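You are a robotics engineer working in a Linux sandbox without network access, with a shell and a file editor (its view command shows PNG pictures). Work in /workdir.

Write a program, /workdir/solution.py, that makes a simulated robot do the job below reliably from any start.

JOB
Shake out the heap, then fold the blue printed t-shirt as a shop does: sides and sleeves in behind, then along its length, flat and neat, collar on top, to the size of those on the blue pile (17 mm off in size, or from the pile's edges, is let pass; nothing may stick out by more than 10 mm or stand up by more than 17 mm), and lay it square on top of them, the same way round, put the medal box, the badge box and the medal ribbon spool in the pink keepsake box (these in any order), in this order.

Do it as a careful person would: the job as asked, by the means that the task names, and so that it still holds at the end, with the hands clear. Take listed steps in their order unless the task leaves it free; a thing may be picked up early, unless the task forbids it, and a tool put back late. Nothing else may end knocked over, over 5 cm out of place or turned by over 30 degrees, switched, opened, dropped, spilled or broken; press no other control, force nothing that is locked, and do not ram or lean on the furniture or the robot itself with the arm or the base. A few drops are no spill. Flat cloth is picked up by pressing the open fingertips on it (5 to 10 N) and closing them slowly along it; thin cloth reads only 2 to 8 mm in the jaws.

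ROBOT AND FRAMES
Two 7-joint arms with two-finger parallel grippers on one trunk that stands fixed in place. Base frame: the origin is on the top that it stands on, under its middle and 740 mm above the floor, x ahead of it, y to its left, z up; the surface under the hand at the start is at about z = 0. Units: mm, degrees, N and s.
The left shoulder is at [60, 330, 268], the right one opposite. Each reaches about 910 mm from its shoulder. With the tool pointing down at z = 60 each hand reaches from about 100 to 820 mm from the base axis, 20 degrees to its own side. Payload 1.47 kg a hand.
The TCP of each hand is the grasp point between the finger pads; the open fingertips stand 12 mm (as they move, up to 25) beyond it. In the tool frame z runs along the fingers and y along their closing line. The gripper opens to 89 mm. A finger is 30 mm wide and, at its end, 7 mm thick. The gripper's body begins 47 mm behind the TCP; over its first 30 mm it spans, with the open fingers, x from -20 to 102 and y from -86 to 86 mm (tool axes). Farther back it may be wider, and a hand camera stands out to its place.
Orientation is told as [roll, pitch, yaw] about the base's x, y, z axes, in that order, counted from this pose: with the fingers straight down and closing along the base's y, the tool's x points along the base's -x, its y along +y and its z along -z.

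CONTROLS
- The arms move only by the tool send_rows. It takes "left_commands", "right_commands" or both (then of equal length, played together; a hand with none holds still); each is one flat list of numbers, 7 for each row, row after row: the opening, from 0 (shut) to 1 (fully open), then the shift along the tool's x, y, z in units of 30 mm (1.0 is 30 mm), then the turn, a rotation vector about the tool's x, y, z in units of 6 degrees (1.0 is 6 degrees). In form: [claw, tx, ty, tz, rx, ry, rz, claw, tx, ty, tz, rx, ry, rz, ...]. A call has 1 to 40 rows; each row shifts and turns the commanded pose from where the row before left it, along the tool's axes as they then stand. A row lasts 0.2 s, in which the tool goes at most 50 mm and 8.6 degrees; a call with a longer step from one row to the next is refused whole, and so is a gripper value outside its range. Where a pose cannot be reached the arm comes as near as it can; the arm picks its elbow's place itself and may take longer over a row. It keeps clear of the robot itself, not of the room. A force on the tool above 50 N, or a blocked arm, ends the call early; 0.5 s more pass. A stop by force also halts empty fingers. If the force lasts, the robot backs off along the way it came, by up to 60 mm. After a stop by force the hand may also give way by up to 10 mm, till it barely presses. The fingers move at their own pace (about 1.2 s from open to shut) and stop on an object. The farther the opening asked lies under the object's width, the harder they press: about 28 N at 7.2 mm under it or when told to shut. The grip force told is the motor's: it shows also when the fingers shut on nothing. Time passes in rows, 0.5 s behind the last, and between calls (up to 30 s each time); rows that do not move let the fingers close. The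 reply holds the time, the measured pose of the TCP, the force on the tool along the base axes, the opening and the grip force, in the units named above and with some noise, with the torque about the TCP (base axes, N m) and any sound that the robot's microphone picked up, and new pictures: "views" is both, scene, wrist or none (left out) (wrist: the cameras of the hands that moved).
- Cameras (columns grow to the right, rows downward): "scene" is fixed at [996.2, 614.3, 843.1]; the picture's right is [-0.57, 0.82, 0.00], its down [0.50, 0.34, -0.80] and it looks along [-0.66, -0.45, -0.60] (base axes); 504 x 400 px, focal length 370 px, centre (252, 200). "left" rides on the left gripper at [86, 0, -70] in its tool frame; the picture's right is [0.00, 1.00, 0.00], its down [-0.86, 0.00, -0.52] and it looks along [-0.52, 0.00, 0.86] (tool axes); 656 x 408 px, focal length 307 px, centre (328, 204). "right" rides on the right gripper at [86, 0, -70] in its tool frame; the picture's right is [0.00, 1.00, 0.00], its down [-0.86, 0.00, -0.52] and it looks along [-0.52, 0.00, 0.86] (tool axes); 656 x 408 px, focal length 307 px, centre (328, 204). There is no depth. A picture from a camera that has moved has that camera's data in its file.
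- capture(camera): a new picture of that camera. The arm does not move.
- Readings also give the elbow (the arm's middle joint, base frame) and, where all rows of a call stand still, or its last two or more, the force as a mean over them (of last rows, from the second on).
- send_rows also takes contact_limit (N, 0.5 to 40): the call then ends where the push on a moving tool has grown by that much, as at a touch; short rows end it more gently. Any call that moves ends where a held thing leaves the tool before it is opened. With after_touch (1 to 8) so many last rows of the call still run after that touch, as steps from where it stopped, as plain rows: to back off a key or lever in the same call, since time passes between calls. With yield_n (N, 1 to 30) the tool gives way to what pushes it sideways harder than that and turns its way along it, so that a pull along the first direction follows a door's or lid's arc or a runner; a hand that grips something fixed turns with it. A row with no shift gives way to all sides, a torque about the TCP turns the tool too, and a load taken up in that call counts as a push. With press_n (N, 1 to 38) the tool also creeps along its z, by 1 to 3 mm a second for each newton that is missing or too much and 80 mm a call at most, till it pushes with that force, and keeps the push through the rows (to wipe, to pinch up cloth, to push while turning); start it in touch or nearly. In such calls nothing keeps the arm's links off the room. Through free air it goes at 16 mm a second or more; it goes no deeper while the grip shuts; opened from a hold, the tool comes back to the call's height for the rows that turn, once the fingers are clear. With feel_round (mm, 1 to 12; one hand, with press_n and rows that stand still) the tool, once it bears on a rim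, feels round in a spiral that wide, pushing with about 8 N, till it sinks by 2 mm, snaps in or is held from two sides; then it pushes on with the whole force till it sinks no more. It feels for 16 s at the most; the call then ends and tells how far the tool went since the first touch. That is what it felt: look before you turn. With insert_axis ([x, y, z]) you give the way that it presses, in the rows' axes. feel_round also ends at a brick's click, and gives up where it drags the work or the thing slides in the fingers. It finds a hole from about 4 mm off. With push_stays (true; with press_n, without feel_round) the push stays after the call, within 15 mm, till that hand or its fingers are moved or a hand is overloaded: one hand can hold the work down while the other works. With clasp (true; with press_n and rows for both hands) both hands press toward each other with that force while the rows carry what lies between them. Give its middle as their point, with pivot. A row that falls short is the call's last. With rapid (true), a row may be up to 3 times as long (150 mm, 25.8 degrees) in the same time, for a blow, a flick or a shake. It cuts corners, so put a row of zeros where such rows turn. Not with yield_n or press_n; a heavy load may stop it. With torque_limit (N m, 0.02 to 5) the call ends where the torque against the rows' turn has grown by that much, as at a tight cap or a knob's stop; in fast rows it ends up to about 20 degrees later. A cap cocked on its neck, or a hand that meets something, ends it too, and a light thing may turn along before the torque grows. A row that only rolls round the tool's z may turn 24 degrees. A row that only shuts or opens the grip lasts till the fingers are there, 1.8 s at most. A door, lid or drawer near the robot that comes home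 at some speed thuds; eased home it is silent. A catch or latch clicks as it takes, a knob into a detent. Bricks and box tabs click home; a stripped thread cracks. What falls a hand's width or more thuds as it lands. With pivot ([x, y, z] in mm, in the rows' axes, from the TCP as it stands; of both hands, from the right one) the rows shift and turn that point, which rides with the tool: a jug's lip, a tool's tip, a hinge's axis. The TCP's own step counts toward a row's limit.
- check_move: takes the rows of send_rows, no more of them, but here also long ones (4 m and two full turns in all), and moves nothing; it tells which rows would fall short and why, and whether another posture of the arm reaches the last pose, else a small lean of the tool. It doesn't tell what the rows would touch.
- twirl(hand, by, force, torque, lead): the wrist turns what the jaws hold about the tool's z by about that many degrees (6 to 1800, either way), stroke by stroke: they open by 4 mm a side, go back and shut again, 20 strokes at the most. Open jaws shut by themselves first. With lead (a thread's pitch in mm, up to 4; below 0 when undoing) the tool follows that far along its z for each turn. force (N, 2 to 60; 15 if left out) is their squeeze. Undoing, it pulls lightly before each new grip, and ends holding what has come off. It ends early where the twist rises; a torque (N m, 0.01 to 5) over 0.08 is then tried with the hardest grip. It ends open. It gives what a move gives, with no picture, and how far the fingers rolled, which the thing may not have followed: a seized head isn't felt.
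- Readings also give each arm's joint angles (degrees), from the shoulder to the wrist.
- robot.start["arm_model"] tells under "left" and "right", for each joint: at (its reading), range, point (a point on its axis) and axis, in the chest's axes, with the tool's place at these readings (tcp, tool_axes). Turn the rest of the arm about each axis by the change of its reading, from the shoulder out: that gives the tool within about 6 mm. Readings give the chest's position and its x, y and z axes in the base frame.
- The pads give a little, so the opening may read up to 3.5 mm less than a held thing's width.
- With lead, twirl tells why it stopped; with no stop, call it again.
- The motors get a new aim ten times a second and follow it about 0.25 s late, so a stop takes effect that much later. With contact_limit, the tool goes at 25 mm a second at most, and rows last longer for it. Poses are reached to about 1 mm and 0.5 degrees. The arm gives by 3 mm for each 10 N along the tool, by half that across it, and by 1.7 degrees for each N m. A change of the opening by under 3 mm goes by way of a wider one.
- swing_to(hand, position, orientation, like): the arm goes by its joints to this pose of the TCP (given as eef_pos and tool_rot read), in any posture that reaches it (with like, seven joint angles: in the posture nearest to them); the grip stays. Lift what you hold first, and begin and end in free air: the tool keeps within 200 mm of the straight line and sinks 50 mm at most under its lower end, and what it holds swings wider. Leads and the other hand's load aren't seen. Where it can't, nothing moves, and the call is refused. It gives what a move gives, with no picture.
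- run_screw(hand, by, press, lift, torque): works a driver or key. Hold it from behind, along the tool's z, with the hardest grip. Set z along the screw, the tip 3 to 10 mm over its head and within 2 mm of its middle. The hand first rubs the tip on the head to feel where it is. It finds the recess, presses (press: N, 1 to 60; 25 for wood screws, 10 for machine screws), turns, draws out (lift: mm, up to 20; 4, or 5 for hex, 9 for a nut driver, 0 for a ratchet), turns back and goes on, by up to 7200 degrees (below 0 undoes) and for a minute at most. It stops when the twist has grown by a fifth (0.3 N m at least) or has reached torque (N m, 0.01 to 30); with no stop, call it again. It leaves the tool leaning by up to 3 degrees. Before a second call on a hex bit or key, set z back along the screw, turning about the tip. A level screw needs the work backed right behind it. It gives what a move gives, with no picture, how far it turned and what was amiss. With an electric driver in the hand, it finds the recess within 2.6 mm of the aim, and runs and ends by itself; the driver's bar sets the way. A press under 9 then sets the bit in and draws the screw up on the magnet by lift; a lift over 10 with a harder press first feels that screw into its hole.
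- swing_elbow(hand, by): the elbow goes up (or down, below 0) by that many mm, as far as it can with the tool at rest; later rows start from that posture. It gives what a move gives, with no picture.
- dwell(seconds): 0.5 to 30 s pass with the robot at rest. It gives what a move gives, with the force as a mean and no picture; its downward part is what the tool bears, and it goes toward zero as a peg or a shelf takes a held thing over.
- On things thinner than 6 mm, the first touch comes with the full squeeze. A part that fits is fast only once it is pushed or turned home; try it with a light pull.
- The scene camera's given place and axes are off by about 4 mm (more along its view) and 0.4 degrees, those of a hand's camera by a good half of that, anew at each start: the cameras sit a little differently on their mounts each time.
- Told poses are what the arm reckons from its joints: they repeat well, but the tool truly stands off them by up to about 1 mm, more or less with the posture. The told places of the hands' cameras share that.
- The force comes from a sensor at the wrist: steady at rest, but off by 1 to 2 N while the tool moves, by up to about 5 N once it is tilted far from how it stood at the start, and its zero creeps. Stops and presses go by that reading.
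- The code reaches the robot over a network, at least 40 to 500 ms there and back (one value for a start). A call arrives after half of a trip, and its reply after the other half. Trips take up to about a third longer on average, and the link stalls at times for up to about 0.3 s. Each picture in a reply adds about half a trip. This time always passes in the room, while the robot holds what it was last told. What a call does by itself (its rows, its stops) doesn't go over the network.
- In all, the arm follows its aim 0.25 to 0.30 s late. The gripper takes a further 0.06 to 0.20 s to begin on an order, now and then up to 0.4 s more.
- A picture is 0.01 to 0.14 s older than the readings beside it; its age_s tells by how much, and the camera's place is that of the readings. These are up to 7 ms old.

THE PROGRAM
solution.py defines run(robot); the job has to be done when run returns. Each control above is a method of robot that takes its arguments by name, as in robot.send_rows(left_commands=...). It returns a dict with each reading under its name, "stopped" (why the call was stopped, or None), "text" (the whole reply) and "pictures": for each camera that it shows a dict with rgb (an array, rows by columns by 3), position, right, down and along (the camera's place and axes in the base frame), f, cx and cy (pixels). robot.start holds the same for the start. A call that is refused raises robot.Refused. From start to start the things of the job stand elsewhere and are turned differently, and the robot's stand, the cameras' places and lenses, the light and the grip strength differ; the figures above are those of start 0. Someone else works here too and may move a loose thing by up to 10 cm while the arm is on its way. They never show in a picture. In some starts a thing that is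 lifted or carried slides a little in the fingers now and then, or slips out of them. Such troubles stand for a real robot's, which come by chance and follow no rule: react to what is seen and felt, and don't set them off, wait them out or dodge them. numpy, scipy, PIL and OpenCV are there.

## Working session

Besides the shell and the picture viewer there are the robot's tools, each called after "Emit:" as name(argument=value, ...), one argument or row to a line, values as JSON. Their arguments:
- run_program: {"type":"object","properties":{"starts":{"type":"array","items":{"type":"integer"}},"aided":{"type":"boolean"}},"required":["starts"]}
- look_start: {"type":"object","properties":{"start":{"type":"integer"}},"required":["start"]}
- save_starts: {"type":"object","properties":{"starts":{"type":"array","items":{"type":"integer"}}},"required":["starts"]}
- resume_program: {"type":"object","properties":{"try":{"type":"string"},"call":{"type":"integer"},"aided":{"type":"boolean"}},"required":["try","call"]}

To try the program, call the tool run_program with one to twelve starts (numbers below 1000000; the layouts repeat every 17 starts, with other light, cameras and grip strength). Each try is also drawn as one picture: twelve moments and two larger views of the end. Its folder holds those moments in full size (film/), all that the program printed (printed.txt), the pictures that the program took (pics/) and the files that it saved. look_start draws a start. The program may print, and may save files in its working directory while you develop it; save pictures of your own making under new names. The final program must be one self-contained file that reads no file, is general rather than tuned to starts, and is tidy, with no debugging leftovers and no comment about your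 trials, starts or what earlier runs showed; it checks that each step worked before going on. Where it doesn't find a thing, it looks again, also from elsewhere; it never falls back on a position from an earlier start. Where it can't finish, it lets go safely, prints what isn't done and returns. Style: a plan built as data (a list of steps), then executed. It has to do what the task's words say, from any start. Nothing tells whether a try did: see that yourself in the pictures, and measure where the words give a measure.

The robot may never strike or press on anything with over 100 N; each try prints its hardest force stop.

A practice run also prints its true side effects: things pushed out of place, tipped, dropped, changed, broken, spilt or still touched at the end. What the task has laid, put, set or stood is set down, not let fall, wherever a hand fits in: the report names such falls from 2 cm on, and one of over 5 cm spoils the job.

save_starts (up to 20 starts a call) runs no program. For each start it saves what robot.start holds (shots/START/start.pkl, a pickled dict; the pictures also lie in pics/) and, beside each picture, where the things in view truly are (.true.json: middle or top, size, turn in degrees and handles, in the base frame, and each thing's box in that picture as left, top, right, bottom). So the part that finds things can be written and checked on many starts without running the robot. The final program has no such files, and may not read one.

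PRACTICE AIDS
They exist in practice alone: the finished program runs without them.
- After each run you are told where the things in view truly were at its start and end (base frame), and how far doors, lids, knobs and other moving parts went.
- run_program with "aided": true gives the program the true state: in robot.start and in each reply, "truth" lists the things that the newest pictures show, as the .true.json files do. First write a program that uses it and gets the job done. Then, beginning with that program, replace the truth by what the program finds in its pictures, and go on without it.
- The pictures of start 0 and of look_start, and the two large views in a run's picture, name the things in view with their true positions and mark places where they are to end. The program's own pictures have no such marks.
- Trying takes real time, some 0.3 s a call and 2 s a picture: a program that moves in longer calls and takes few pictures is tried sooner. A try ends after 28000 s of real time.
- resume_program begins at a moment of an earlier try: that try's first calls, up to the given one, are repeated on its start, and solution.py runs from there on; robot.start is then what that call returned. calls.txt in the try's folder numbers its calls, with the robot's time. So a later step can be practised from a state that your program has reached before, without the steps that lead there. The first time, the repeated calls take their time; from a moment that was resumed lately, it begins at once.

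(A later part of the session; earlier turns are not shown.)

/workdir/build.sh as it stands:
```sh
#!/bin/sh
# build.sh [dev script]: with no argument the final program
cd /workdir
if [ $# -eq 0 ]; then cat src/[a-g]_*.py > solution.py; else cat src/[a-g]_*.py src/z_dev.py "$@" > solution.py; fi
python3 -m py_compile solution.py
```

```bash
cd /workdir && cat src/e_open.py
```

```text
    # ------------------------------------------------------------ handling cloth

    def level(self, at, facing, gap):
        """The height of what both fingertips would stand on, or None if only one would be on the board."""
        if not self.board:
            return 0.0
        fingers = self.board.distance(at + facing * (np.arange(-15, 16, 5)[:, None] + 1j * (gap / 2 + 3) * np.array([-1, 0, 1]))).min(0)
        return self.board.top if fingers.max() < -3 else 0.0 if fingers.min() > 6 else None

    def pinch_poses(self, hand, at, closing, slack=30, gap=PINCH_GAP, surface=None, pitch=0.0):
        """(cost, pose) for the ways to pinch here with both fingertips on the same level surface."""
        ways = []
        for cost, pose in stances(hand, at, PINCH_Z, closing, gap, slack, pitch):
            sweep = at + turn(pose.spin) * (np.array([-16, 0, 16])[:, None] + 1j * (gap / 2 + 9) * np.array([-1, 0, 1])).ravel()
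            floor = self.level(at, turn(pose.spin), gap) if surface is None else surface
            solids = [self.box, *self.things.values()] + [self.pile] * (surface is None)
            if floor is not None and within(sweep, TABLE).all() and min(solid.distance(sweep).min() for solid in solids) > 18:
                ways.append((cost, pose.but(z=floor + PINCH_Z + 13 * np.sin(np.radians(abs(pose.lean))))))
        return ways

    def approach(self, spots, idle=True):
        others = {hand: self.aside(hand) for hand in HANDS if idle and hand not in spots}
        near = {hand: pose.but(z=pose.z + 45) for hand, pose in spots.items()}
        for up in (150, 90):
            legs = self.arms.route({**{hand: pose.but(z=pose.z + up) for hand, pose in spots.items()}, **others}) + [near]
            if self.arms.apart(legs, 10.0):
                break
        return legs

    def pinch(self, spots, idle=True, shift=0j, lift=50.0):
        """Presses the fingertips on the cloth and shuts them. With `shift` one finger stands and the other comes to it."""
        arms = self.arms

        def closed_to(share):
            return {hand: pressing(pose.but(at=pose.at + shift * share * pose.gap / 2, gap=pose.gap * (1 - share)))
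                    for hand, pose in spots.items()}

        arms.move(*self.approach(spots, idle), {**closed_to(0), "pace": SLOW}, pace=BRISK)
        slowly = [{**closed_to(share), "rows": 2} for share in (0.3, 0.6, 0.92) if shift]
        arms.move(*slowly, closed_to(1), {hand: pose.but(z=pose.z + lift) for hand, pose in closed_to(1).items()}, pace=Pace(30, 8))
        if not all(self.holds(hand) for hand in spots):
            raise Trouble("the fingers shut on nothing")

    def holds(self, hand):
        return self.arms.now[hand].gap == 0 and self.arms.width(hand) > 0.8

    def release_legs(self, poses, onward, gap=PINCH_GAP):
        """The fingers open while they go on the way the cloth was drawn, so that its edge falls forward."""
        return [{**{hand: pose.but(at=pose.at + by * onward, z=pose.z + up, gap=gap) for hand, pose in poses.items()}, "rows": rows}
                for by, up, rows in ((16, 0, 3), (34, 8, 1), (44, 80, 1))]

    def let_go(self, hands, onward):
        self.arms.move(*self.release_legs(self.arms.shifted(hands), onward))

    def put_down(self):
        """Lays down whatever cloth the hands still hold, and frees them."""
        arms = self.arms
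        holding = [hand for hand in HANDS if self.holds(hand)]
        try:
            empty = {hand: self.aside(hand) for hand in HANDS if hand not in holding}
            if empty:
                arms.move(*arms.route(empty), pace=BRISK)
            if holding and max(arms.now[hand].z for hand in holding) > 120:
                middle = np.mean([arms.now[hand].at for hand in holding])
                arms.move(*[{hand: reach(hand, complex(x, LANE) + arms.now[hand].at - middle, z, arms.now[hand].spin)
                             for hand in holding} for x, z in ((500, 400.0), (320, 40.0))])
        except Trouble as trouble:
            print(f"laying the shirt down: {trouble}")
        for hand in sorted(HANDS, key=lambda hand: SIDE[hand] * arms.now[hand].at.imag):
            free = arms.now[hand].but(gap=max(PINCH_GAP, arms.now[hand].gap))
            crossed = SIDE[hand] * (free.at.imag - LANE) < -100
            if free.z < 130 or free.gap != arms.now[hand].gap:
                with suppress(Trouble):
                    arms.move({hand: free}, *[{hand: moved(hand, free, 130j * SIDE[hand] * crossed, up)} for up in (25, 90)])
        self.trusted = lambda at: at.real > 0

    def shake(self, hands, depth=80.0):
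        top, low = self.arms.shifted(hands), self.arms.shifted(hands, up=-depth)
        return [{**leg, "pace": SHAKE} for leg in (low, top, low, top, top)]

    # ------------------------------------------------------------ opening the shirt out

    def pair(self, spots, middle, swing, span, z):
        """Both hands `span` apart about `middle`, turned by `swing` degrees from how they took hold."""
        across = unit(spots["left"].at - spots["right"].at) * turn(swing)
        return {hand: reach(hand, middle + SIDE[hand] * across * span / 2, z, spots[hand].spin + swing) for hand in HANDS}

    def lift_legs(self, spots):
        left, right = spots["left"].at, spots["right"].at
        swing, middle = wrap(90 - heading(left - right)), (left + right) / 2
        goal = complex(np.clip(middle.real, 400, 470), LANE - 30)
        shares = np.linspace(0, 1, 3 + int(abs(swing) / 30))[1:]
        return swing, goal, [self.pair(spots, middle + (goal - middle) * share, swing * share, abs(left - right) - 8,
                                       150 + (HANG_Z - 150) * share) for share in shares]

    def lay_legs(self, spots, swing, span, lay):
        """The way down onto the table. `lay` is its direction, 1 or -1 along x, and the lane that it keeps to."""
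        first, last = LAY_AWAY if lay.real > 0 else LAY_TOWARD
        last -= lay.real * 0.1 * max(0, span - 400)
        lane = min(lay.imag, 285 - span / 2)
        return [self.pair(spots, complex(first + (last - first) * share, lane), swing, span, z)
                for share, z in ((0, HANG_Z - 20), (0.45, 215.0), (0.85, 45.0), (1, 14.0))]

    def hold_for(self, left, right, lay):
        """Poses in which the hands can pinch at these places, lift the cloth and lay it out; None if there are none."""
        across = 1j * unit(left - right)
        ways = [self.pinch_poses(hand, at, across, 45) for hand, at in zip(HANDS, (left, right))]
        options = sorted(((a + b, {"left": p, "right": q}) for a, p in ways[0][:5] for b, q in ways[1][:5]), key=lambda o: o[0])
        tries = 0
        for _, spots in options:
            if clearance(spots) < 10:
                continue
            swing, _, legs = self.lift_legs(spots)
            legs += self.lay_legs(spots, swing, abs(left - right), lay)
            if any(twist(hand, pose.at, pose.spin) > WRIST_TURN or clearance(leg) < 10 for leg in legs for hand, pose in leg.items()):
                continue
            if self.arms.can(self.approach(spots) + [spots] + legs):
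                return spots
            tries += 1
            if tries == 2:
                break
        return None

    def spread(self, spots, lay, taut=False):
        """Lifts what both hands hold, draws it tight, shakes it and draws it down onto the table."""
        arms = self.arms
        swing, middle, lift = self.lift_legs(spots)
        arms.move(*lift, pace=Pace(65, 12))
        span = abs(spots["left"].at - spots["right"].at) - 8
        if not taut:
            arms.move(self.pair(spots, middle, swing, min(WIDEST, span + 300), HANG_Z), pace=Pace(5, 8), contact_limit=2.5)
            span = abs(arms.now["left"].at - arms.now["right"].at) - 14
            arms.move(self.pair(spots, middle, swing, span, HANG_Z))
        arms.move(*self.shake(HANDS))
        if not all(self.holds(hand) for hand in HANDS):
            raise Trouble("the shirt slipped from a hand")
        arms.move(*self.lay_legs(spots, swing, span + 3, lay))
        end = arms.now["left"].at.real
        self.let_go(HANDS, lay.real)
        self.trusted = lambda at: (end - at.real) * lay.real > 45
        self.draws = 0

    def hang_by_tip(self, cloth):
        """Hangs the cloth from a tip and trails it out; the other hand then takes the far end, and both spread it."""
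        arms = self.arms
        worth = cloth.sharpness() + 0.3 * self.trusted(cloth.line) + 0.1 * np.cos(heading(cloth.normals) / 57.3 - self.chance.uniform(0, 7))
        hand, spot = self.tip_pinch(cloth, worth, HANDS)
        other, lane = OTHER[hand], LANE
        self.pinch({hand: spot})
        arms.move({hand: reach(hand, spot.at, 280.0, spot.spin)}, {hand: reach(hand, complex(520, lane), 560.0)}, pace=BRISK)
        arms.move(*self.shake([hand]), {hand: reach(hand, complex(600, lane), 540.0)}, {hand: reach(hand, complex(430, lane), 310.0)},
                  {hand: reach(hand, complex(230, lane), 60.0), other: self.overhead(other, complex(500, lane - 190 * SIDE[hand]), 380.0)},
                  pace=Pace(60, 12), views="wrist")
        if not self.holds(hand):
            raise Trouble("the shirt slipped from the hand")
        cloth = self.cloth([dict(zip([name for name in arms.reply["pictures"] if name in HANDS], arms.pictures()))[other]])
        worth = np.abs(cloth.line - arms.now[hand].at) / 100 + cloth.sharpness() - 9 * (cloth.line.real < 380)
        _, tail = self.tip_pinch(cloth, worth, [other], holder=hand)
        self.pinch({other: tail}, idle=False)
        spots = {hand: arms.now[hand], other: tail}
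        swing = wrap(90 - heading(spots["left"].at - spots["right"].at))
        self.spread({side: pose.but(spin=-swing) for side, pose in spots.items()}, complex(-1, lane))

    def tip_pinch(self, cloth, worth, hands, holder=None):
        """The hand and the pose for the worthiest point of the outline that can be pinched."""
        worth = worth.copy()
        for _ in range(12):
            tip = cloth.line[np.argmax(worth)]
            inward = cloth.inward(tip)
            at = tip + (INSET + 2) * inward
            for hand in sorted(hands, key=lambda hand: -SIDE[hand] * (at.imag - 40)):
                for _, pose in self.pinch_poses(hand, at, 1j * inward, 90)[:2]:
                    if abs(pose.lean) < 25 and self.arms.can(self.approach({hand: pose}, holder is None) + [{hand: pose}]):
                        return hand, pose
            worth[np.abs(cloth.line - tip) < 25] = -99
        raise Trouble("no tip of the shirt can be pinched")

    def grip_place(self, cloth, lie, k):
        """Where the k-th grip lies, going by the edge that is really seen there."""
        rim = lie.place(RIM[k])
        return lie.place(GRIPS[k]) + cloth.nearest(rim) - rim

    def pinchable(self, at):
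        clear = np.min([solid.distance(at) for solid in (self.box, self.pile, *self.things.values())], 0) > 40
        return clear & within(at, TABLE) & (np.abs(self.board.distance(at)) > 22 if self.board else True)

    def lay_for(self, cloth, lie, left, right):
        """The direction and the lane in which the shirt, held at these places, comes to lie print down."""
        laid = (lie.place(RIM) - (left + right) / 2) * unit(1j / (left - right))
        onward = np.sign(laid.real.mean()) * (1 if cloth.face_up(lie) else -1)
        laid = -np.conj(laid) if cloth.face_up(lie) else laid
        lanes = np.arange(100.0, 25.0, -5.0)
        room = [self.pile.distance(laid + complex((LAY_AWAY if onward > 0 else LAY_TOWARD)[1], lane)).min() for lane in lanes]
        return complex(onward, lanes[np.argmax(np.minimum(room, -15))])

    def hang_from(self, cloth, lie, places):
        """Spreads the shirt from these two places, if the hands can take them."""
        places = sorted(places, key=lambda at: -at.imag)
        for left, right in (places, places[::-1]):
            lay = self.lay_for(cloth, lie, left, right)
            spots = abs(wrap(heading(left - right) - 90)) < 110 and self.hold_for(left, right, lay)
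            if spots:
                self.pinch(spots)
                self.spread(spots, lay, taut=lie.score > 420 or cloth.area > 105000)
                self.flipped = cloth.face_up(lie)
                return True
        return False

    def by_hem(self, cloth, lie):
        free = cloth.bare(lie) & ROOMY & self.pinchable(lie.place(GRIPS)) & (RIM.imag > 395)
        costs = [np.abs(GRIPS - ideal) + 999 * ~free for ideal in (HEM_GRIP, -np.conj(HEM_GRIP))]
        return (cloth.bare(lie)[HEM].mean() > 0.5 and max(cost.min() for cost in costs) < 70
                and self.hang_from(cloth, lie, [self.grip_place(cloth, lie, np.argmin(cost)) for cost in costs]))

    def by_shoulders(self, cloth, lie):
        own, inside, places = lie.own(cloth.line), cloth.line - INSET * cloth.normals, []
        for side, end in zip((1, -1), cloth.neck(lie) or ()):
            slope = np.abs(heading(side * (own.real - end.real) + 1j * (own.imag - end.imag)) - 30)
            costs = np.abs(np.abs(own - end) - SHOULDER_GRIP + slope) + 999 * ((slope > 40) | ~self.pinchable(inside))
            places += [inside[np.argmin(costs)]] if costs.min() < 35 else []
        return len(places) == 2 and self.hang_from(cloth, lie, places)

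    def by_end(self, cloth, lie):
        """Takes the hem's corners or the shoulders, if they lie open; rather the end that was not held last."""
        ways = (self.by_hem, self.by_shoulders) if self.trusted(lie.place(420j)) else (self.by_shoulders, self.by_hem)
        return any(way(cloth, lie) for way in ways)

    def by_edge(self, cloth, lie):
        """Takes two points of the open edge from which the shirt will hang with the least of it doubled."""
        k = np.flatnonzero(cloth.bare(lie) & ROOMY & self.trusted(lie.place(RIM)) & self.pinchable(lie.place(GRIPS)))
        a, b = (k[index] for index in np.triu_indices(len(k), 1))
        span, along = np.abs(GRIPS[b] - GRIPS[a]), unit(GRIPS[b] - GRIPS[a])
        corners = ((CORNERS - GRIPS[a, None]) / along[:, None]).imag
        doubled = np.minimum(corners.max(1, initial=0), -corners.min(1, initial=0))
        worth = (0.8 * np.minimum(span, 330) - doubled - 0.3 * np.abs(wrap(heading(lie.way * along) - 90, 180))
                 + self.chance.uniform(0, 12, len(a)) - 999 * (span < 150))
        for _ in range(10):
            if len(worth) == 0 or worth.max() < 30:
                break
            best = np.argmax(worth)
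            if self.hang_from(cloth, lie, [self.grip_place(cloth, lie, k) for k in (a[best], b[best])]):
                return True
            worth[(np.abs(GRIPS[a] - GRIPS[a[best]]) < 20) & (np.abs(GRIPS[b] - GRIPS[b[best]]) < 20)] = -999
        return False

    def side_hold(self, cloth, lie, side, insets, legs_from):
        """Poses that pinch the sleeve and the hem's corner of one side, and from which `legs_from` them can be played."""
        ends = []
        for heights, inset, bias in ((range(85, 180, 10), insets[0], 0.0), (range(408, 320, -14), insets[1], 0.7)):
            places = [complex(cloth.extent(lie, side, v) - inset - deeper, v) for v in heights for deeper in (0, 12, 24, 36)]
            places.sort(key=lambda own: -own.real - bias * own.imag)
            ends.append([lie.place(complex(side * own.real, own.imag)) for own in places])
        ends.sort(key=lambda places: places[0].real)

        def first_pose(hand, places, pitch):
            poses = (pose for at in places for _, pose in self.pinch_poses(hand, at, lie.way, 0, pitch=pitch))
            return next((pose for pose in poses if abs(pose.spin) < 90), None)

        def room(spots):
            return min(60, *(clearance({**spots, **leg}) for leg in legs_from(spots))) - 0.3 * sum(abs(p.lean) for p in spots.values())

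        options = [{near: first_pose(near, ends[0], pitch), OTHER[near]: first_pose(OTHER[near], ends[1], 0.0)}
                   for near in HANDS for pitch in (0.0, 6.0, 12.0, 18.0)]
        for spots in sorted((spots for spots in options if all(spots.values())), key=room, reverse=True):
            if self.arms.can(self.approach(spots) + [spots] + legs_from(spots)):
                return spots
        raise Trouble("the shirt's side cannot be pinched")

    def draw_aside(self, cloth, lie, side, distance):
        """Draws the shirt along the table by one side, which unrolls a sleeve that is tucked under on the other."""
        outward = side * lie.way

        def legs_from(spots):
            ways = np.arange(distance, 0, -5.0)[:, None] * outward
            ends = ways + [pose.at for pose in spots.values()]
            room = np.min([solid.distance(ends) for solid in (self.box, self.pile, *self.things.values())], (0, 2))
            way = ways[np.argmax(np.minimum(room, 52)), 0]
            middle = np.mean([pose.at for pose in spots.values()])
            legs = [{hand: moved(hand, pose, way * share + 4 * unit(pose.at - middle), self.floor(pose.at + way) + z - pose.z)
                     for hand, pose in spots.items()} for share, z in ((0.15, 26.0), (0.85, 26.0), (1, 12.0))]
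            return legs + self.release_legs(legs[-1], 0.5 * outward)

        spots = self.side_hold(cloth, lie, side, (24.0, INSET), legs_from)
        self.pinch(spots, lift=16.0)
        self.arms.move(*legs_from({hand: pose.but(gap=0.0) for hand, pose in spots.items()}), pace=Pace(25, 8))
        self.trusted = lambda at: at.real > 0
        self.draws, self.flipped = self.draws + 1, False

    def body_flat(self, cloth, lie):
        neck = cloth.neck(lie)
        return (neck and cloth.hem(lie) - np.mean(neck).imag > (420 if self.flipped else 395) and cloth.area > 110000
                and all(cloth.extent(lie, 1, v) + cloth.extent(lie, -1, v) > 275 for v in (250, 320, 390))
                and len(cloth.flaws(lie)[1]) < 150 and not cloth.face_up(lie) and abs(wrap(heading(lie.way) - 90, 180)) < 20)

    def unroll_sleeve(self, cloth, lie):
        """Draws the shirt aside if a sleeve is tucked in. Returns whether one was."""
        left = 1 if lie.way.imag > 0 else -1
        short = {side: SLEEVE_TIP.real - cloth.extent(lie, side, 135.0, 45.0) for side in (1, -1)}
        needed = {side: min(2 * short[side] + 15, 150.0) * (short[side] > 22) for side in short}
        grips = lie.place(left * (SLEEVE_TIP.real - 24) + np.array([125j, 408j - left * 92]))
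        shifts = np.arange(-100.0, 200.0, 5.0)
        room = max(shift for shift in shifts[shifts <= 150 - lie.place(MIDDLE).imag]
                   if self.pile.distance(grips + 1j * shift).min() > 55 and (grips + 1j * shift).imag.max() < 330)
        if needed[left] or needed[-left] > max(room, 0) + 15:
            self.draw_aside(cloth, lie, -left, max(needed[left], needed[-left] - room))
        elif needed[-left]:
            self.draw_aside(cloth, lie, left, max(needed[-left], min(room, 90 - lie.place(MIDDLE).imag)))
        return any(needed.values())

    def open_out(self, weak=5):
        """Shakes the heap out till the shirt lies flat and print down, its length toward the robot."""
        self.find_board()
        self.folded, self.draws = [], 0
        for _ in range(ROUNDS):
            try:
                cloth = self.look()
                lie = (cloth.lies(self.trusted) or [None])[0]
                if lie and self.body_flat(cloth, lie):
                    if self.draws >= 3 or not self.unroll_sleeve(cloth, lie):
                        self.lie = lie
                        return
                    continue
                weak = 0 if lie and lie.score > 380 else weak + 1
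                if not (lie and lie.score > 230 and weak < 5 and (self.by_end(cloth, lie) or self.by_edge(cloth, lie))):
                    weak = 1
                    self.hang_by_tip(cloth)
            except Trouble as trouble:
                print(f"opening the shirt out: {trouble}")
                self.put_down()
        raise Trouble("the shirt would not lie flat")
```

```bash
cd /workdir && cat src/f_fold.py src/g_plan.py src/z_dev.py dev/e9.py
```

```text
    # ------------------------------------------------------------ folding

    def arch(self, spots, inward, line, end_z):
        """Legs that carry pinched cloth over a fold line, which goes through the place `line`, and let it go."""
        legs = []
        for angle in np.linspace(0, np.pi, 9)[1:]:
            leg = {}
            for hand, pose in spots.items():
                radius = ((line - pose.at) / inward).real
                z = max(pose.z + 12, ARCH * radius * np.sin(angle) + end_z * angle / np.pi)
                leg[hand] = reach(hand, pose.at + inward * radius * (1 - np.cos(angle)), z, pose.spin, 0.0,
                                  pose.lean - inward * FOLD_LEAN * angle / np.pi)
            legs.append(leg)
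        return legs + self.release_legs(legs[-1], 0.6 * inward, 20.0)

    def carry_over(self, held, inward, line, end_z):
        legs = self.arch(held, inward, line, end_z)
        self.arms.move(*legs[:-3], pace=Pace(30, 8))
        if not all(self.holds(hand) for hand in held):
            raise Trouble("the cloth slipped from a hand")
        self.arms.move(*legs[-3:])

    def fold_side(self, hand):
        """Folds in the side, with its sleeve, that lies toward this hand."""
        cloth = self.look()
        lie = self.lie = cloth.follow(self.lie, (np.abs(RIM.real) < 85) | ~np.isin(np.sign(RIM.real), self.folded))
        if lie.score < 300:
            raise Trouble("the shirt no longer lies flat")
        side = SIDE[hand] * np.sign(lie.way.imag)
        inward, line = -side * lie.way, lie.place(side * FOLD_LINE)
        spots = self.side_hold(cloth, lie, side, (18.0, 8.0), lambda spots: self.arch(spots, inward, line, 14.0))
        self.pinch(spots, shift=inward, lift=12.0)
        held = self.arms.shifted(HANDS, up=-12.0)
        sleeve = min(HANDS, key=lambda hand: lie.own(held[hand].at).imag)
        droop = np.clip(lie.own(held[sleeve].at).imag - SLEEVE_TIP.imag, 0, 18)
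        held[sleeve] = held[sleeve].but(at=held[sleeve].at - 1j * lie.way * droop)
        self.carry_over(held, inward, line, 14.0)
        self.folded.append(side)

    def measure(self, cloth, way, length, slack):
        """Takes the folded shirt as a block that points about this way from its collar, and checks its size and edges."""
        self.packet = cloth.block(way)
        beyond = self.packet.distance(cloth.line).max()
        if max(abs(self.packet.length - length), abs(self.packet.width - PILE_SIZE[1]), beyond) > slack:
            raise Trouble(f"the folded shirt is {self.packet.length:.0f} by {self.packet.width:.0f} mm, and {beyond:.0f} mm stick out")
        return self.packet

    def end_pinch(self, hand, at, closing, gap):
        """The pose that pinches here with the camera on the hand's own side."""
        ways = [pose for _, pose in self.pinch_poses(hand, at, closing, 0, gap, self.floor(at))]
        if not ways:
            raise Trouble("the shirt's end cannot be pinched")
        return min(ways, key=lambda pose: abs(pose.spin - 90 * SIDE[hand]))

    def fold_length(self):
        """Folds the hem up to the shoulders."""
        strip = self.measure(self.look(8.0), 1j * self.lie.way, HEM_CORNER.imag, 30)
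        leftward = 1j * strip.way * np.sign(strip.way.real)
        spots = {}
        for hand in HANDS:
            outward = SIDE[hand] * leftward
            pose = self.end_pinch(hand, strip.at + strip.way * (strip.length / 2 - 12) + 64 * outward, strip.way, PINCH_GAP)
            spots[hand] = pose.but(lean=pose.lean - 6 * outward, z=pose.z + 1)
        self.pinch(spots, shift=-strip.way, lift=12.0)
        self.carry_over(self.arms.shifted(HANDS, up=-12.0), -strip.way, strip.at + strip.way * (LENGTH_LINE - strip.length / 2), 24.0)

    # ------------------------------------------------------------ onto the pile

    def slide(self, to, swing, floor, push):
        """Presses the open fingertips on the middle of the folded shirt, and so slides and turns it."""
        arms, at = self.arms, self.packet.at
        spins = wrap(heading(self.packet.way), 90) + np.arange(-180, 181, 90)
        spin = min(spins, key=lambda spin: max(twist("left", at, spin), twist("left", to, spin + swing)))
        first, last = (pressing(reach("left", place, floor + 12, angle, STROKE)) for place, angle in ((at, spin), (to, spin + swing)))
        arms.move(*self.approach({"left": first}), {"left": first, "pace": SLOW}, pace=BRISK)
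        arms.move({"rows": 4}, {"left": last, "rows": 3}, {"rows": 2}, pace=Pace(12, 7), press_n=push)
        arms.move(arms.shifted(["left"], up=90), {"rows": 2})
        arms.take_bearings("left")

    def turn_round(self):
        """Turns the folded shirt on the table till it lies the other way round than the pile, as it is laid over onto it."""
        way = self.packet.way
        for _ in range(4):
            cloth = self.look(10.0)
            packet = self.measure(cloth, way, PILE_SIZE[0], 30)
            swing = heading(-self.pile.way / packet.way)
            if abs(swing) < 32 and abs(packet.way.imag) < 0.4:
                return cloth
            swing = heading(-1 / packet.way)
            self.slide(TURNING_PLACE, 1.05 * swing, 0.0, 5.0)
            way = -1
        raise Trouble("the folded shirt would not be turned")

    def take_corners(self):
        """Pinches all layers at both corners of the open end: the outer fingers stand on the table and come to the inner."""
        for deeper in (0.0, 1.0, 2.0):
            cloth = self.turn_round()
            packet, spots = self.packet, {}
            out, hem = -packet.way, 2 * packet.length - HEM_CORNER.imag + 16
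            own = (cloth.line - packet.at) / out
            for hand in HANDS:
                across = CORNER_HOLD * SIDE[hand]
                edge = np.median(own.real[(own.real > 0) & (np.abs(own.imag - across) < 14)]) - 3
                gap = np.clip(edge - packet.length / 2 + hem + 20 + 4 * deeper, 45, 78)
                pose = self.end_pinch(hand, packet.at + out * complex(edge - gap / 2, across), out, gap)
                spots[hand] = pose.but(lean=out * complex(-np.degrees(5 / gap), CORNER_LEAN[hand]),
                                       z=self.floor(pose.at) + 2.5 - deeper + abs(CORNER_LEAN[hand]) / 5)
            self.pinch(spots, shift=-out, lift=20.0)
            if min(self.arms.width(hand) for hand in HANDS) > ALL_LAYERS or deeper == 2:
                return
            self.arms.move(*self.collar_release(self.arms.shifted(HANDS, up=-10.0), out))

    def collar_release(self, poses, onward):
        return [{**{hand: pose.but(at=pose.at + by * onward, z=pose.z + up, gap=30.0) for hand, pose in poses.items()}, "rows": rows}
                for by, up, rows in ((14, 0, 3), (70, 0, 3), (82, 8, 1), (86, 80, 1))]

    def stack(self):
        """Lifts the folded shirt by its open end and lays it over onto the pile, fold first."""
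        arms = self.arms
        self.pile = self.find_pile(self.views({"left": self.pile.at - 30}, 400.0)["left"]) or self.pile
        self.take_corners()
        pile, packet, held = self.pile, self.packet, arms.shifted(HANDS)
        middle, swing = (held["left"].at + held["right"].at) / 2, heading(-pile.way / packet.way)
        hang = packet.length / 2 - ((middle - packet.at) / packet.way).real

        def pair(at, z, swing=0.0, lean=0j):
            return {hand: reach(hand, at + (pose.at - middle) * turn(swing), z, pose.spin + swing, 0.0, pose.lean * turn(swing) + lean)
                    for hand, pose in held.items()}

        far, high = pile.at + pile.way * (pile.length / 2 + 4), PILE_TOP + hang + 45
        arm = pair(far, high, swing)["right"].at - SHOULDER["right"]
        far -= unit(arm) * max(0.0, abs(arm) - LONGEST_REACH)
        up = [pair(middle + packet.way * hang * back, z) for back, z in ((0.12, 0.5 * hang), (0.5, 0.9 * hang), (0.8, high))]
        lifted = middle + packet.way * hang * 0.8
        over = [pair(lifted + (far - lifted) * share, high, swing * share) for share in (0.25, 0.5, 0.7, 0.85, 1)]
        arms.move(*up, *over, {"rows": 3}, pace=Pace(30, 8))
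        if not all(self.holds(hand) for hand in HANDS):
            raise Trouble("the folded shirt slipped from a hand")
        down = [pair(far - pile.way * (hang + 2) * share, PILE_TOP + 16 + (hang - 16) * rise, swing, 25 * share * pile.way)
                for share, rise in ((0, 1.03), (0.1, 0.92), (0.4, 0.68), (0.7, 0.38), (0.92, 0.08), (1, 0))]
        self.on_pile = True
        arms.move(*down, pace=Pace(20, 8))
        arms.move(*self.collar_release(down[-1], -pile.way))

    def look_at_pile(self):
        self.arms.move(*self.arms.route({"right": self.aside("right")}), pace=BRISK)
        picture = self.views({"left": self.pile.at - 20}, 250.0)["left"]
        cloth = Cloth([picture], self.pile.distance(GRID) < 90, PILE_TOP + 12)
        if len(cloth.printed) < 200 or ((cloth.printed.mean() - self.pile.at) / self.pile.way).real < 0:
            raise Trouble("the shirt does not lie print up on the pile")
        return self.measure(cloth, self.pile.way, PILE_SIZE[0], 40)

    def smooth_collar(self):
        """One fingertip holds the shirt down while the other strokes the shoulder out, on each side."""
        packet = self.look_at_pile()
        spin = wrap(heading(packet.way), 180) + 90
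        for across in (62, -62):
            stand = packet.at + packet.way * complex(packet.length / 2 - 140, across)
            stroke = [{"left": pressing(Pose(stand - packet.way * gap / 2, PILE_TOP + 6.5, spin, 2 * packet.way, gap)), "rows": 2}
                      for gap in (6, 25, 44, 62, 76, 88)]
            self.arms.move(*self.approach({"left": stroke[0]["left"]}), {**stroke[0], "pace": SLOW}, pace=BRISK)
            self.arms.move(*stroke[1:], {"left": stroke[-1]["left"].but(z=PILE_TOP + 60)})

    def square_up(self):
        for _ in range(4):
            packet = self.look_at_pile()
            swing = heading(self.pile.way / packet.way)
            if abs(packet.at - self.pile.at) < 4 and abs(swing) < 2:
                return
            self.slide(self.pile.at, swing, PILE_TOP, 4.0)
        if self.pile.distance(self.look_at_pile().corners()).max() > 17:
            raise Trouble("the shirt would not lie square on the pile")

    # ------------------------------------------------------------ starting over and ending

    def take_off_pile(self):
        """Lifts a badly laid shirt off the pile, for a fresh start."""
        arms = self.arms
        self.arms.move(*arms.route({"right": self.aside("right")}), pace=BRISK)
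        ways = self.pinch_poses("left", self.pile.at - 40j * self.pile.way, self.pile.way, 45, 60.0, PILE_TOP + 2)
        spot = min(ways, key=lambda way: way[0])[1]
        self.pinch({"left": spot})
        arms.move({"left": reach("left", spot.at, 520.0, spot.spin)}, {"left": reach("left", complex(540, LANE), 520.0, spot.spin)})
        self.put_down()

    def shake_out(self):
        if self.on_pile:
            self.on_pile = False
            self.take_off_pile()
        self.open_out()

    def check_box(self):
        self.find_box()
        picture = self.arms.pictures()[0]
        for name in KEEPSAKES:
            thing = self.spot(name, picture) or self.search(name)
            if self.box.distance(thing.at) > 0:
                self.put_in_box(name)

    def withdraw(self):
        self.arms.move(*self.arms.route({hand: self.aside(hand) for hand in HANDS}), pace=BRISK)

    def let_go_safely(self):
        for action in (self.release_keepsake if self.arms.width("right") > 15 else self.put_down, self.put_down, self.withdraw):
            try:
                action()
            except Trouble as trouble:
                print(f"letting go: {trouble}")


# A step that fails is followed by the step `back_to`, or else by itself, `tries` times at the most.
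Step = namedtuple("Step", "name action arguments back_to tries", defaults=((), None, 3))
SHAKE_OUT = "shake the shirt out and lay it flat"
PLAN = [
    Step("find the pile and the keepsake box", Job.survey),
    *[Step(f"stand the {name} out of the shirt's way", Job.set_aside, (name,)) for name in KEEPSAKES],
    Step(SHAKE_OUT, Job.shake_out, tries=2),
    Step("fold one side in", Job.fold_side, ("left",), SHAKE_OUT),
    Step("fold the other side in", Job.fold_side, ("right",), SHAKE_OUT),
    Step("fold the shirt along its length", Job.fold_length, (), SHAKE_OUT),
    Step("lay the shirt on the pile", Job.stack, (), SHAKE_OUT),
    Step("smooth its collar", Job.smooth_collar, (), SHAKE_OUT),
    Step("square it with the pile", Job.square_up, (), SHAKE_OUT),
    *[Step(f"put the {name} in the keepsake box", Job.put_in_box, (name,)) for name in KEEPSAKES],
    Step("see that all three lie in the box", Job.check_box),
    Step("draw the hands back", Job.withdraw),
]


def run(robot):
    job, names = Job(robot), [step.name for step in PLAN]
    failures, index = dict.fromkeys(names, 0), 0
    while index < len(PLAN):
        step = PLAN[index]
        try:
            step.action(job, *step.arguments)
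            index += 1
        except Trouble as trouble:
            print(f"could not {step.name}: {trouble}")
            job.let_go_safely()
            failures[step.name] += 1
            if failures[step.name] == step.tries:
                print("Not done: " + "; ".join(names[index:]))
                return
            index = names.index(step.back_to or step.name)
    print("The job is done.")


# ======================= development wrapper (not part of the final program)
import os, time, traceback
T0 = time.time()
START = int(os.getcwd().split("start")[-1].split("_")[0])
LOG = open("log.txt", "w")
TRUTH = {}
DEVVIEWS = 'both'


def I(v):
    v = np.array(v)
    if np.iscomplexobj(v):
        v = xy(v)
    return str(np.round(v).astype(int).tolist()).replace(" ", "")


def log(*a):
    LOG.write(" ".join(str(x) for x in a) + "\n"); LOG.flush()


print = log
log(time.ctime())


class Spy:
    def __init__(s, robot):
        s.r, s.start, s.Refused, s.n, s.t = robot, robot.start, robot.Refused, 0, 0

    def __getattr__(s, name):
        def call(**k):
            import sys
            f = sys._getframe(1); who = []
            while f and len(who) < 1:
                if f.f_code.co_name not in ("move", "can", "views", "wrapped", "<lambda>", "<genexpr>"): who.append(f"{f.f_code.co_name}:{f.f_lineno}")
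                f = f.f_back
            r = getattr(s.r, name)(**k); s.n += 1
            if name == "check_move":
                log(f"  #{s.n} check {who[0]}", r["text"][:110].replace("\n", " / ")); return r
            for t in r.get("truth") or []:
                TRUTH[t["name"] + (str(int(t["centre"][2] > 28)) if t["name"].startswith("folded") else "")] = t
            s.t = r["time_s"]
            hs = [h for h in HANDS if h + "_commands" in k] or HANDS
            log(f"  #{s.n} {who[0]} t{r['time_s']:.0f} w{time.time() - T0:.0f}", *(f"|{h[0]} {I(r[h+'_eef_pos'])} F{I(r[h+'_wrist_force'])} g{r[h+'_gripper_width']} e{I(r[h+'_elbow'])}" for h in hs),
                "STOP " + r["stopped"][:100] if r["stopped"] else "", *("!! " + l[:170] for l in r["text"].split("\n") if "reach" in l or "sound" in l))
            return r
        return call


def guarded(fn):
    def run(robot):
        global SPY
        SPY = Spy(robot)
        try:
            fn(SPY)
        except Exception:
            log(traceback.format_exc())
        log("END t", SPY.t, "wall", int(time.time() - T0))
    return run


SHOT = [0, None, None]


def draw(tag="", spots=()):
    n, cloth, lie = SHOT
    im = np.ascontiguousarray(np.clip(cloth.rgb * 150, 0, 255).astype(np.uint8))
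    px = lambda z: (int(((z - ORIGIN) / CELL).imag + .5), int(((z - ORIGIN) / CELL).real + .5))
    if lie:
        for z, w in zip(lie.place(RIM), cloth.bare(lie)): cv2.circle(im, px(z), 0, (0, 255, 0) if w else (255, 0, 0), -1)
        tag += f" s{lie.score:.0f}{'U' if cloth.face_up(lie) else 'D'}"
    for h, p in spots:
        d = 1j * turn(p.spin) * p.gap / 2; cv2.line(im, px(p.at - d), px(p.at + d), (255, 255, 0) if h == "left" else (255, 0, 255), 2)
    im = im[50:355, 120:450].copy(); cv2.putText(im, f"{START}.{n} #{SPY.n} {tag}", (3, 14), 0, .45, (255, 255, 0), 1)
    cv2.imwrite(f"top{n:02d}.png", im[..., ::-1])


def hook(cls, name, after=None, before=None):
    inner = getattr(cls, name)
    def wrapped(self, *a, **k):
        if before: before(self, *a, **k)
        r = inner(self, *a, **k)
        if after: after(self, r, *a, **k)
        return r
    setattr(cls, name, wrapped)


def _cloth(job, c, *a):
    SHOT[:] = SHOT[0] + 1, c, None; t = TRUTH.get("blue printed t-shirt")
    log(f"LOOK {SHOT[0]} call {SPY.n} area {c.area:.0f}", *([f"own {I(t['own_corners'])} neck {I(t['neck'])} top {t['top_z']} open {t['lies_open']}"] if t else [])); draw()


def _lies(c, r, *a, **k):
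    if r and SHOT[1] is c:
        SHOT[2] = r[0]; m, b = c.flaws(r[0]); log("LIE", [(int(l.score), int(heading(l.way))) for l in r[:3]], I(r[0].origin), "up" if c.face_up(r[0]) else "down", "beyond", len(b), "neck", I(c.neck(r[0]) or 0), "hem", I(np.nan_to_num(c.hem(r[0]))), "ext", I([[c.extent(r[0], s, v) for s in (1, -1)] for v in (50, 130, 250, 320, 390)])); draw()


def _pinch(job, spots, *a, **k):
    import sys
    who = sys._getframe(2).f_code.co_name
    log("PINCH", who, *(f"{h[0]} {I(p.at)} z{p.z:.0f} spin {p.spin:.0f} lean {abs(p.lean):.0f}" + (f" own {I(SHOT[2].own(p.at))}" if SHOT[2] else "") for h, p in spots.items())); draw(who[:9], spots.items())


hook(Cloth, "follow", lambda c, r, *a: _lies(c, [r])); hook(Job, "cloth", _cloth); hook(Cloth, "lies", _lies); hook(Job, "pinch", before=_pinch)

hook(Cloth, "block", lambda c, b, *a: log("BLOCK", I(b.at), round(heading(b.way)), round(b.length), round(b.width), "beyond", round(b.distance(c.line).max()), "widths", I([np.ptp(((c.line - b.at) / b.way).imag[np.abs(((c.line - b.at) / b.way).real - f * b.length) < 6]) for f in (-.35, -.15, .1, .4)])))
hook(Job, "slide", before=lambda job, *a: log("SLIDE", I(job.packet.at), *[I(v) for v in a]))


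def truth():
    t = TRUTH.get("blue printed t-shirt")
    log("TRUTH", *([I(t["corners"]), "top", t["top_z"], "neck", I(t["neck"])] if t else []))


def stereo(job):
    job.arms.move(*job.arms.route({"right": job.aside("right")}), pace=BRISK)
    for d in (-20 + 70j, -20 - 70j):
        job.arms.move(*job.arms.route({"left": Pose(job.pile.at + d, 290.0, 0.0, 24 + 0j, STROKE)}), {"rows": 2}, pace=BRISK, views="wrist")
    log("STEREO", SPY.n, I(job.pile.at), round(heading(job.pile.way))); truth()

@guarded
def run(robot):
    job = Job(robot); job.survey(); job.flipped = False
    job.lie = job.look().lies(job.trusted)[0]
    job.fold_side("left"); job.fold_side("right"); job.fold_length(); job.stack(); stereo(job)
    job.smooth_collar(); stereo(job); job.square_up(); stereo(job)
```

```bash
cd /workdir && cat dev/mock.py && cat dev/t4.py && ./build.sh dev/e9.py && python3 dev/mock.py 4 3 runs/014_start4/pics/119 runs/014_start4/pics/122 runs/014_start4/pics/122 runs/014_start4/pics/130 runs/014_start4/pics/138 runs/014_start4/pics/119 runs/014_start4/pics/145 runs/017_start4/pics/158 2>&1 | tail -30; ls runs/014_start4/pics | tr '\n' ' '
```

```text
"""dry run: kinematic stand-in that replays stored pictures, to catch coding errors and over-long rows"""
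import sys,os,pickle,runpy,numpy as np,json
sys.path.insert(0,'/workdir/dev')
from ld import pic
from base import orient,angles,Rot
class R:
    class Refused(Exception): pass
    def __init__(s,n,pics):
        s.start=pickle.load(open(f'/workdir/shots/{n}/start.pkl','rb'))
        s.start['truth']=json.load(open(f'/workdir/shots/{n}/pics/000_scene.true.json'))['things']
        s.r=dict(s.start); s.pics=pics; s.k=0
    def check_move(s,**k):
        for c in k.values(): assert len(c)<=280,len(c)
        return dict(text='every row is in reach')
    def send_rows(s,left_commands=None,right_commands=None,views=None,rapid=False,**k):
        r=dict(s.r); hs=[]
        assert not (rapid and 'contact_limit' in k)
        if left_commands and right_commands: assert len(left_commands)==len(right_commands)
        for h,c in (('left',left_commands),('right',right_commands)):
            if not c: continue
            c=np.array(c).reshape(-1,7); assert len(c)<=40; hs.append(h)
            p=np.array(r[h+'_eef_pos']);Q=orient(*r[h+'_tool_rot'])
            for w in c:
                assert 0<=w[0]<=1 and np.linalg.norm(w[1:4])*30<=(150 if rapid else 50) and np.linalg.norm(w[4:])*6<=(25.8 if rapid else 8.6),w
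                p=p+Q@w[1:4]*30;Q=Q@Rot.from_rotvec(np.radians(w[4:]*6)).as_matrix()
            r[h+'_eef_pos']=list(p);r[h+'_tool_rot']=list(angles(Q));r[h+'_gripper_width']=max(W,88.8*w[0]);n=len(c)
        r['time_s']=round(r['time_s']+.6+.2*n,1); r['pictures']={}
        if views=='wrist':
            P=s.pics[min(s.k,len(s.pics)-1)]; s.k+=1; r['pictures']={h:P[h] for h in hs}
        s.r=r; return r
    def dwell(s,seconds): return s.r
if __name__=='__main__':
    n=int(sys.argv[1]); W=float(sys.argv[2]); os.makedirs(f'/tmp/runs/mock_start{n}',exist_ok=True)
    pics=[{h:pic(f'/workdir/{a}_{h}.png') for h in ('left','right')} for a in sys.argv[3:]]
    os.chdir(f'/tmp/runs/mock_start{n}')
    r=R(n,pics); runpy.run_path('/workdir/solution.py')['run'](r); print('ok, robot time',r.r['time_s'])
from plan import *
for n in range(17):
    job=job_for(n); out=f'{n}'
    if n in(12,15): continue
    for name,x,w in (('near',193,-1j),('far',655,1j)):
      for hand in HANDS:
        out+=f' |{name}-{hand[0]} '
        for lane in (20,50,80,110):
            lie=Lie(complex(x,lane),w,900)
            side=SIDE[hand]*np.sign(lie.way.imag); inward,line=-side*lie.way,lie.place(side*FOLD_LINE)
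            try:
                s=job.side_hold(Flat(lie),lie,side,(18.,8.),lambda spots: job.arch(spots,inward,line,14.)); o=sorted([lie.own(p.at) for p in s.values()],key=lambda z:z.imag)
                out+=f"{abs(o[0].real):.0f}{'*' if abs(o[1].real)<140 or o[1].imag<390 else ' '}"
            except Trouble as t: out+='--- '
    print(out)
ok, robot time 156.6
118_left.json 118_left.png 118_right.json 118_right.png 119_left.json 119_left.png 119_right.json 119_right.png 120_right.json 120_right.png 121_left.json 121_left.png 121_right.json 121_right.png 122_left.json 122_left.png 122_right.json 122_right.png 127_left.json 127_left.png 127_right.json 127_right.png 127_scene.json 127_scene.png 128_left.json 128_left.png 128_right.json 128_right.png 128_scene.json 128_scene.png 129_left.json 129_left.png 129_right.json 129_right.png 129_scene.json 129_scene.png 130_left.json 130_left.png 130_right.json 130_right.png 135_left.json 135_left.png 135_right.json 135_right.png 135_scene.json 135_scene.png 136_left.json 136_left.png 136_right.json 136_right.png 136_scene.json 136_scene.png 137_left.json 137_left.png 137_right.json 137_right.png 137_scene.json 137_scene.png 138_left.json 138_left.png 138_right.json 138_right.png 142_left.json 142_left.png 142_right.json 142_right.png 142_scene.json 142_scene.png 143_left.json 143_left.png 143_right.json 143_right.png 143_scene.json 143_scene.png 144_left.json 144_left.png 144_right.json 144_right.png 144_scene.json 144_scene.png 145_left.json 145_left.png 145_right.json 145_right.png 149_left.json 149_left.png 149_scene.json 149_scene.png 150_left.json 150_left.png 150_scene.json 150_scene.png 152_left.json 152_left.png 
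```

```bash
cd /workdir && grep -v "^  #" /tmp/runs/mock_start4/log.txt | cut -c1-220
```

```text
Wed Dec 23 18:32:40 2026
LOOK 1 call 2 area 141644 own [[555,110,2],[482,93,1],[429,202,1],[531,32,1]] neck [383,126,2] top 113.0 open 0.2
LIE [(941, -91), (694, -84), (495, -98)] [193,93] down beyond 0 neck [[51,3],[-54,12]] hem 428 ext [[188,169],[236,236],[159,149],[156,158],[149,154]]
LOOK 2 call 3 area 141644 own [[555,110,2],[482,93,1],[429,202,1],[531,32,1]] neck [383,126,2] top 113.0 open 0.2
LIE [(948, -91)] [193,93] down beyond 0 neck [[51,3],[-54,12]] hem 428 ext [[188,169],[237,236],[159,149],[156,158],[149,154]]
PINCH fold_side r [322,308] z5 spin -1 lean 12 own [-218,125] l [604,233] z2 spin -1 lean 0 own [-148,408]
LOOK 3 call 9 area 112688 own [[555,110,2],[482,93,1],[429,202,1],[531,32,1]] neck [383,126,2] top 113.0 open 0.2
LIE [(625, -90)] [193,93] down beyond 0 neck [[53,2],[-50,10]] hem 428 ext [[191,88],[237,95],[162,106],[159,102],[152,90]]
PINCH fold_side l [295,-139] z5 spin -1 lean 12 own [231,105] r [599,-53] z2 spin -1 lean 0 own [142,408]
LOOK 4 call 15 area 83244 own [[555,110,2],[482,93,1],[429,202,1],[531,32,1]] neck [383,126,2] top 113.0 open 0.2
BLOCK [412,85] 0 424 203 beyond 11 widths [194,204,214,196]
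PINCH fold_length l [612,150] z4 spin 90 lean 6 r [613,22] z4 spin -90 lean 6
LOOK 5 call 21 area 43136 own [[555,110,2],[482,93,1],[429,202,1],[531,32,1]] neck [383,126,2] top 113.0 open 0.2
BLOCK [314,86] -1 224 201 beyond 12 widths [195,199,204,214]
SLIDE [314,86] [410,105] -188 0 5
LOOK 6 call 25 area 43512 own [[555,110,2],[482,93,1],[429,202,1],[531,32,1]] neck [383,126,2] top 113.0 open 0.2
BLOCK [413,77] 169 227 201 beyond 14 widths [193,198,204,215]
PINCH take_corners l [504,127] z3 spin 79 lean 6 r [476,-3] z4 spin -101 lean 10
LOOK 7 call 29 area 43512 own [[555,110,2],[482,93,1],[429,202,1],[531,32,1]] neck [383,126,2] top 113.0 open 0.2
BLOCK [413,77] 169 227 201 beyond 14 widths [193,198,204,215]
PINCH take_corners l [502,127] z2 spin 79 lean 6 r [474,-2] z3 spin -101 lean 10
LOOK 8 call 33 area 43512 own [[555,110,2],[482,93,1],[429,202,1],[531,32,1]] neck [383,126,2] top 113.0 open 0.2
BLOCK [413,77] 169 227 201 beyond 14 widths [193,198,204,215]
PINCH take_corners l [500,127] z1 spin 79 lean 5 r [473,-2] z2 spin -101 lean 10
STEREO 41 [537,419] 7
TRUTH [[578,56,2],[486,206,7],[362,127,4],[447,20,11]] top 113.0 neck [383,126,2]
BLOCK [533,409] 7 209 174 beyond 2 widths [177,176,175,169]
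STEREO 50 [537,419] 7
TRUTH [[578,56,2],[486,206,7],[362,127,4],[447,20,11]] top 113.0 neck [383,126,2]
BLOCK [533,409] 7 209 174 beyond 2 widths [177,176,175,169]
SLIDE [533,409] [537,419] 0 50 4
BLOCK [533,409] 7 209 174 beyond 2 widths [177,176,175,169]
SLIDE [533,409] [537,419] 0 50 4
BLOCK [533,409] 7 209 174 beyond 2 widths [177,176,175,169]
SLIDE [533,409] [537,419] 0 50 4
BLOCK [533,409] 7 209 174 beyond 2 widths [177,176,175,169]
SLIDE [533,409] [537,419] 0 50 4
BLOCK [533,409] 7 209 174 beyond 2 widths [177,176,175,169]
STEREO 75 [537,419] 7
TRUTH [[578,56,2],[486,206,7],[362,127,4],[447,20,11]] top 113.0 neck [383,126,2]
END t 156.6 wall 5
```

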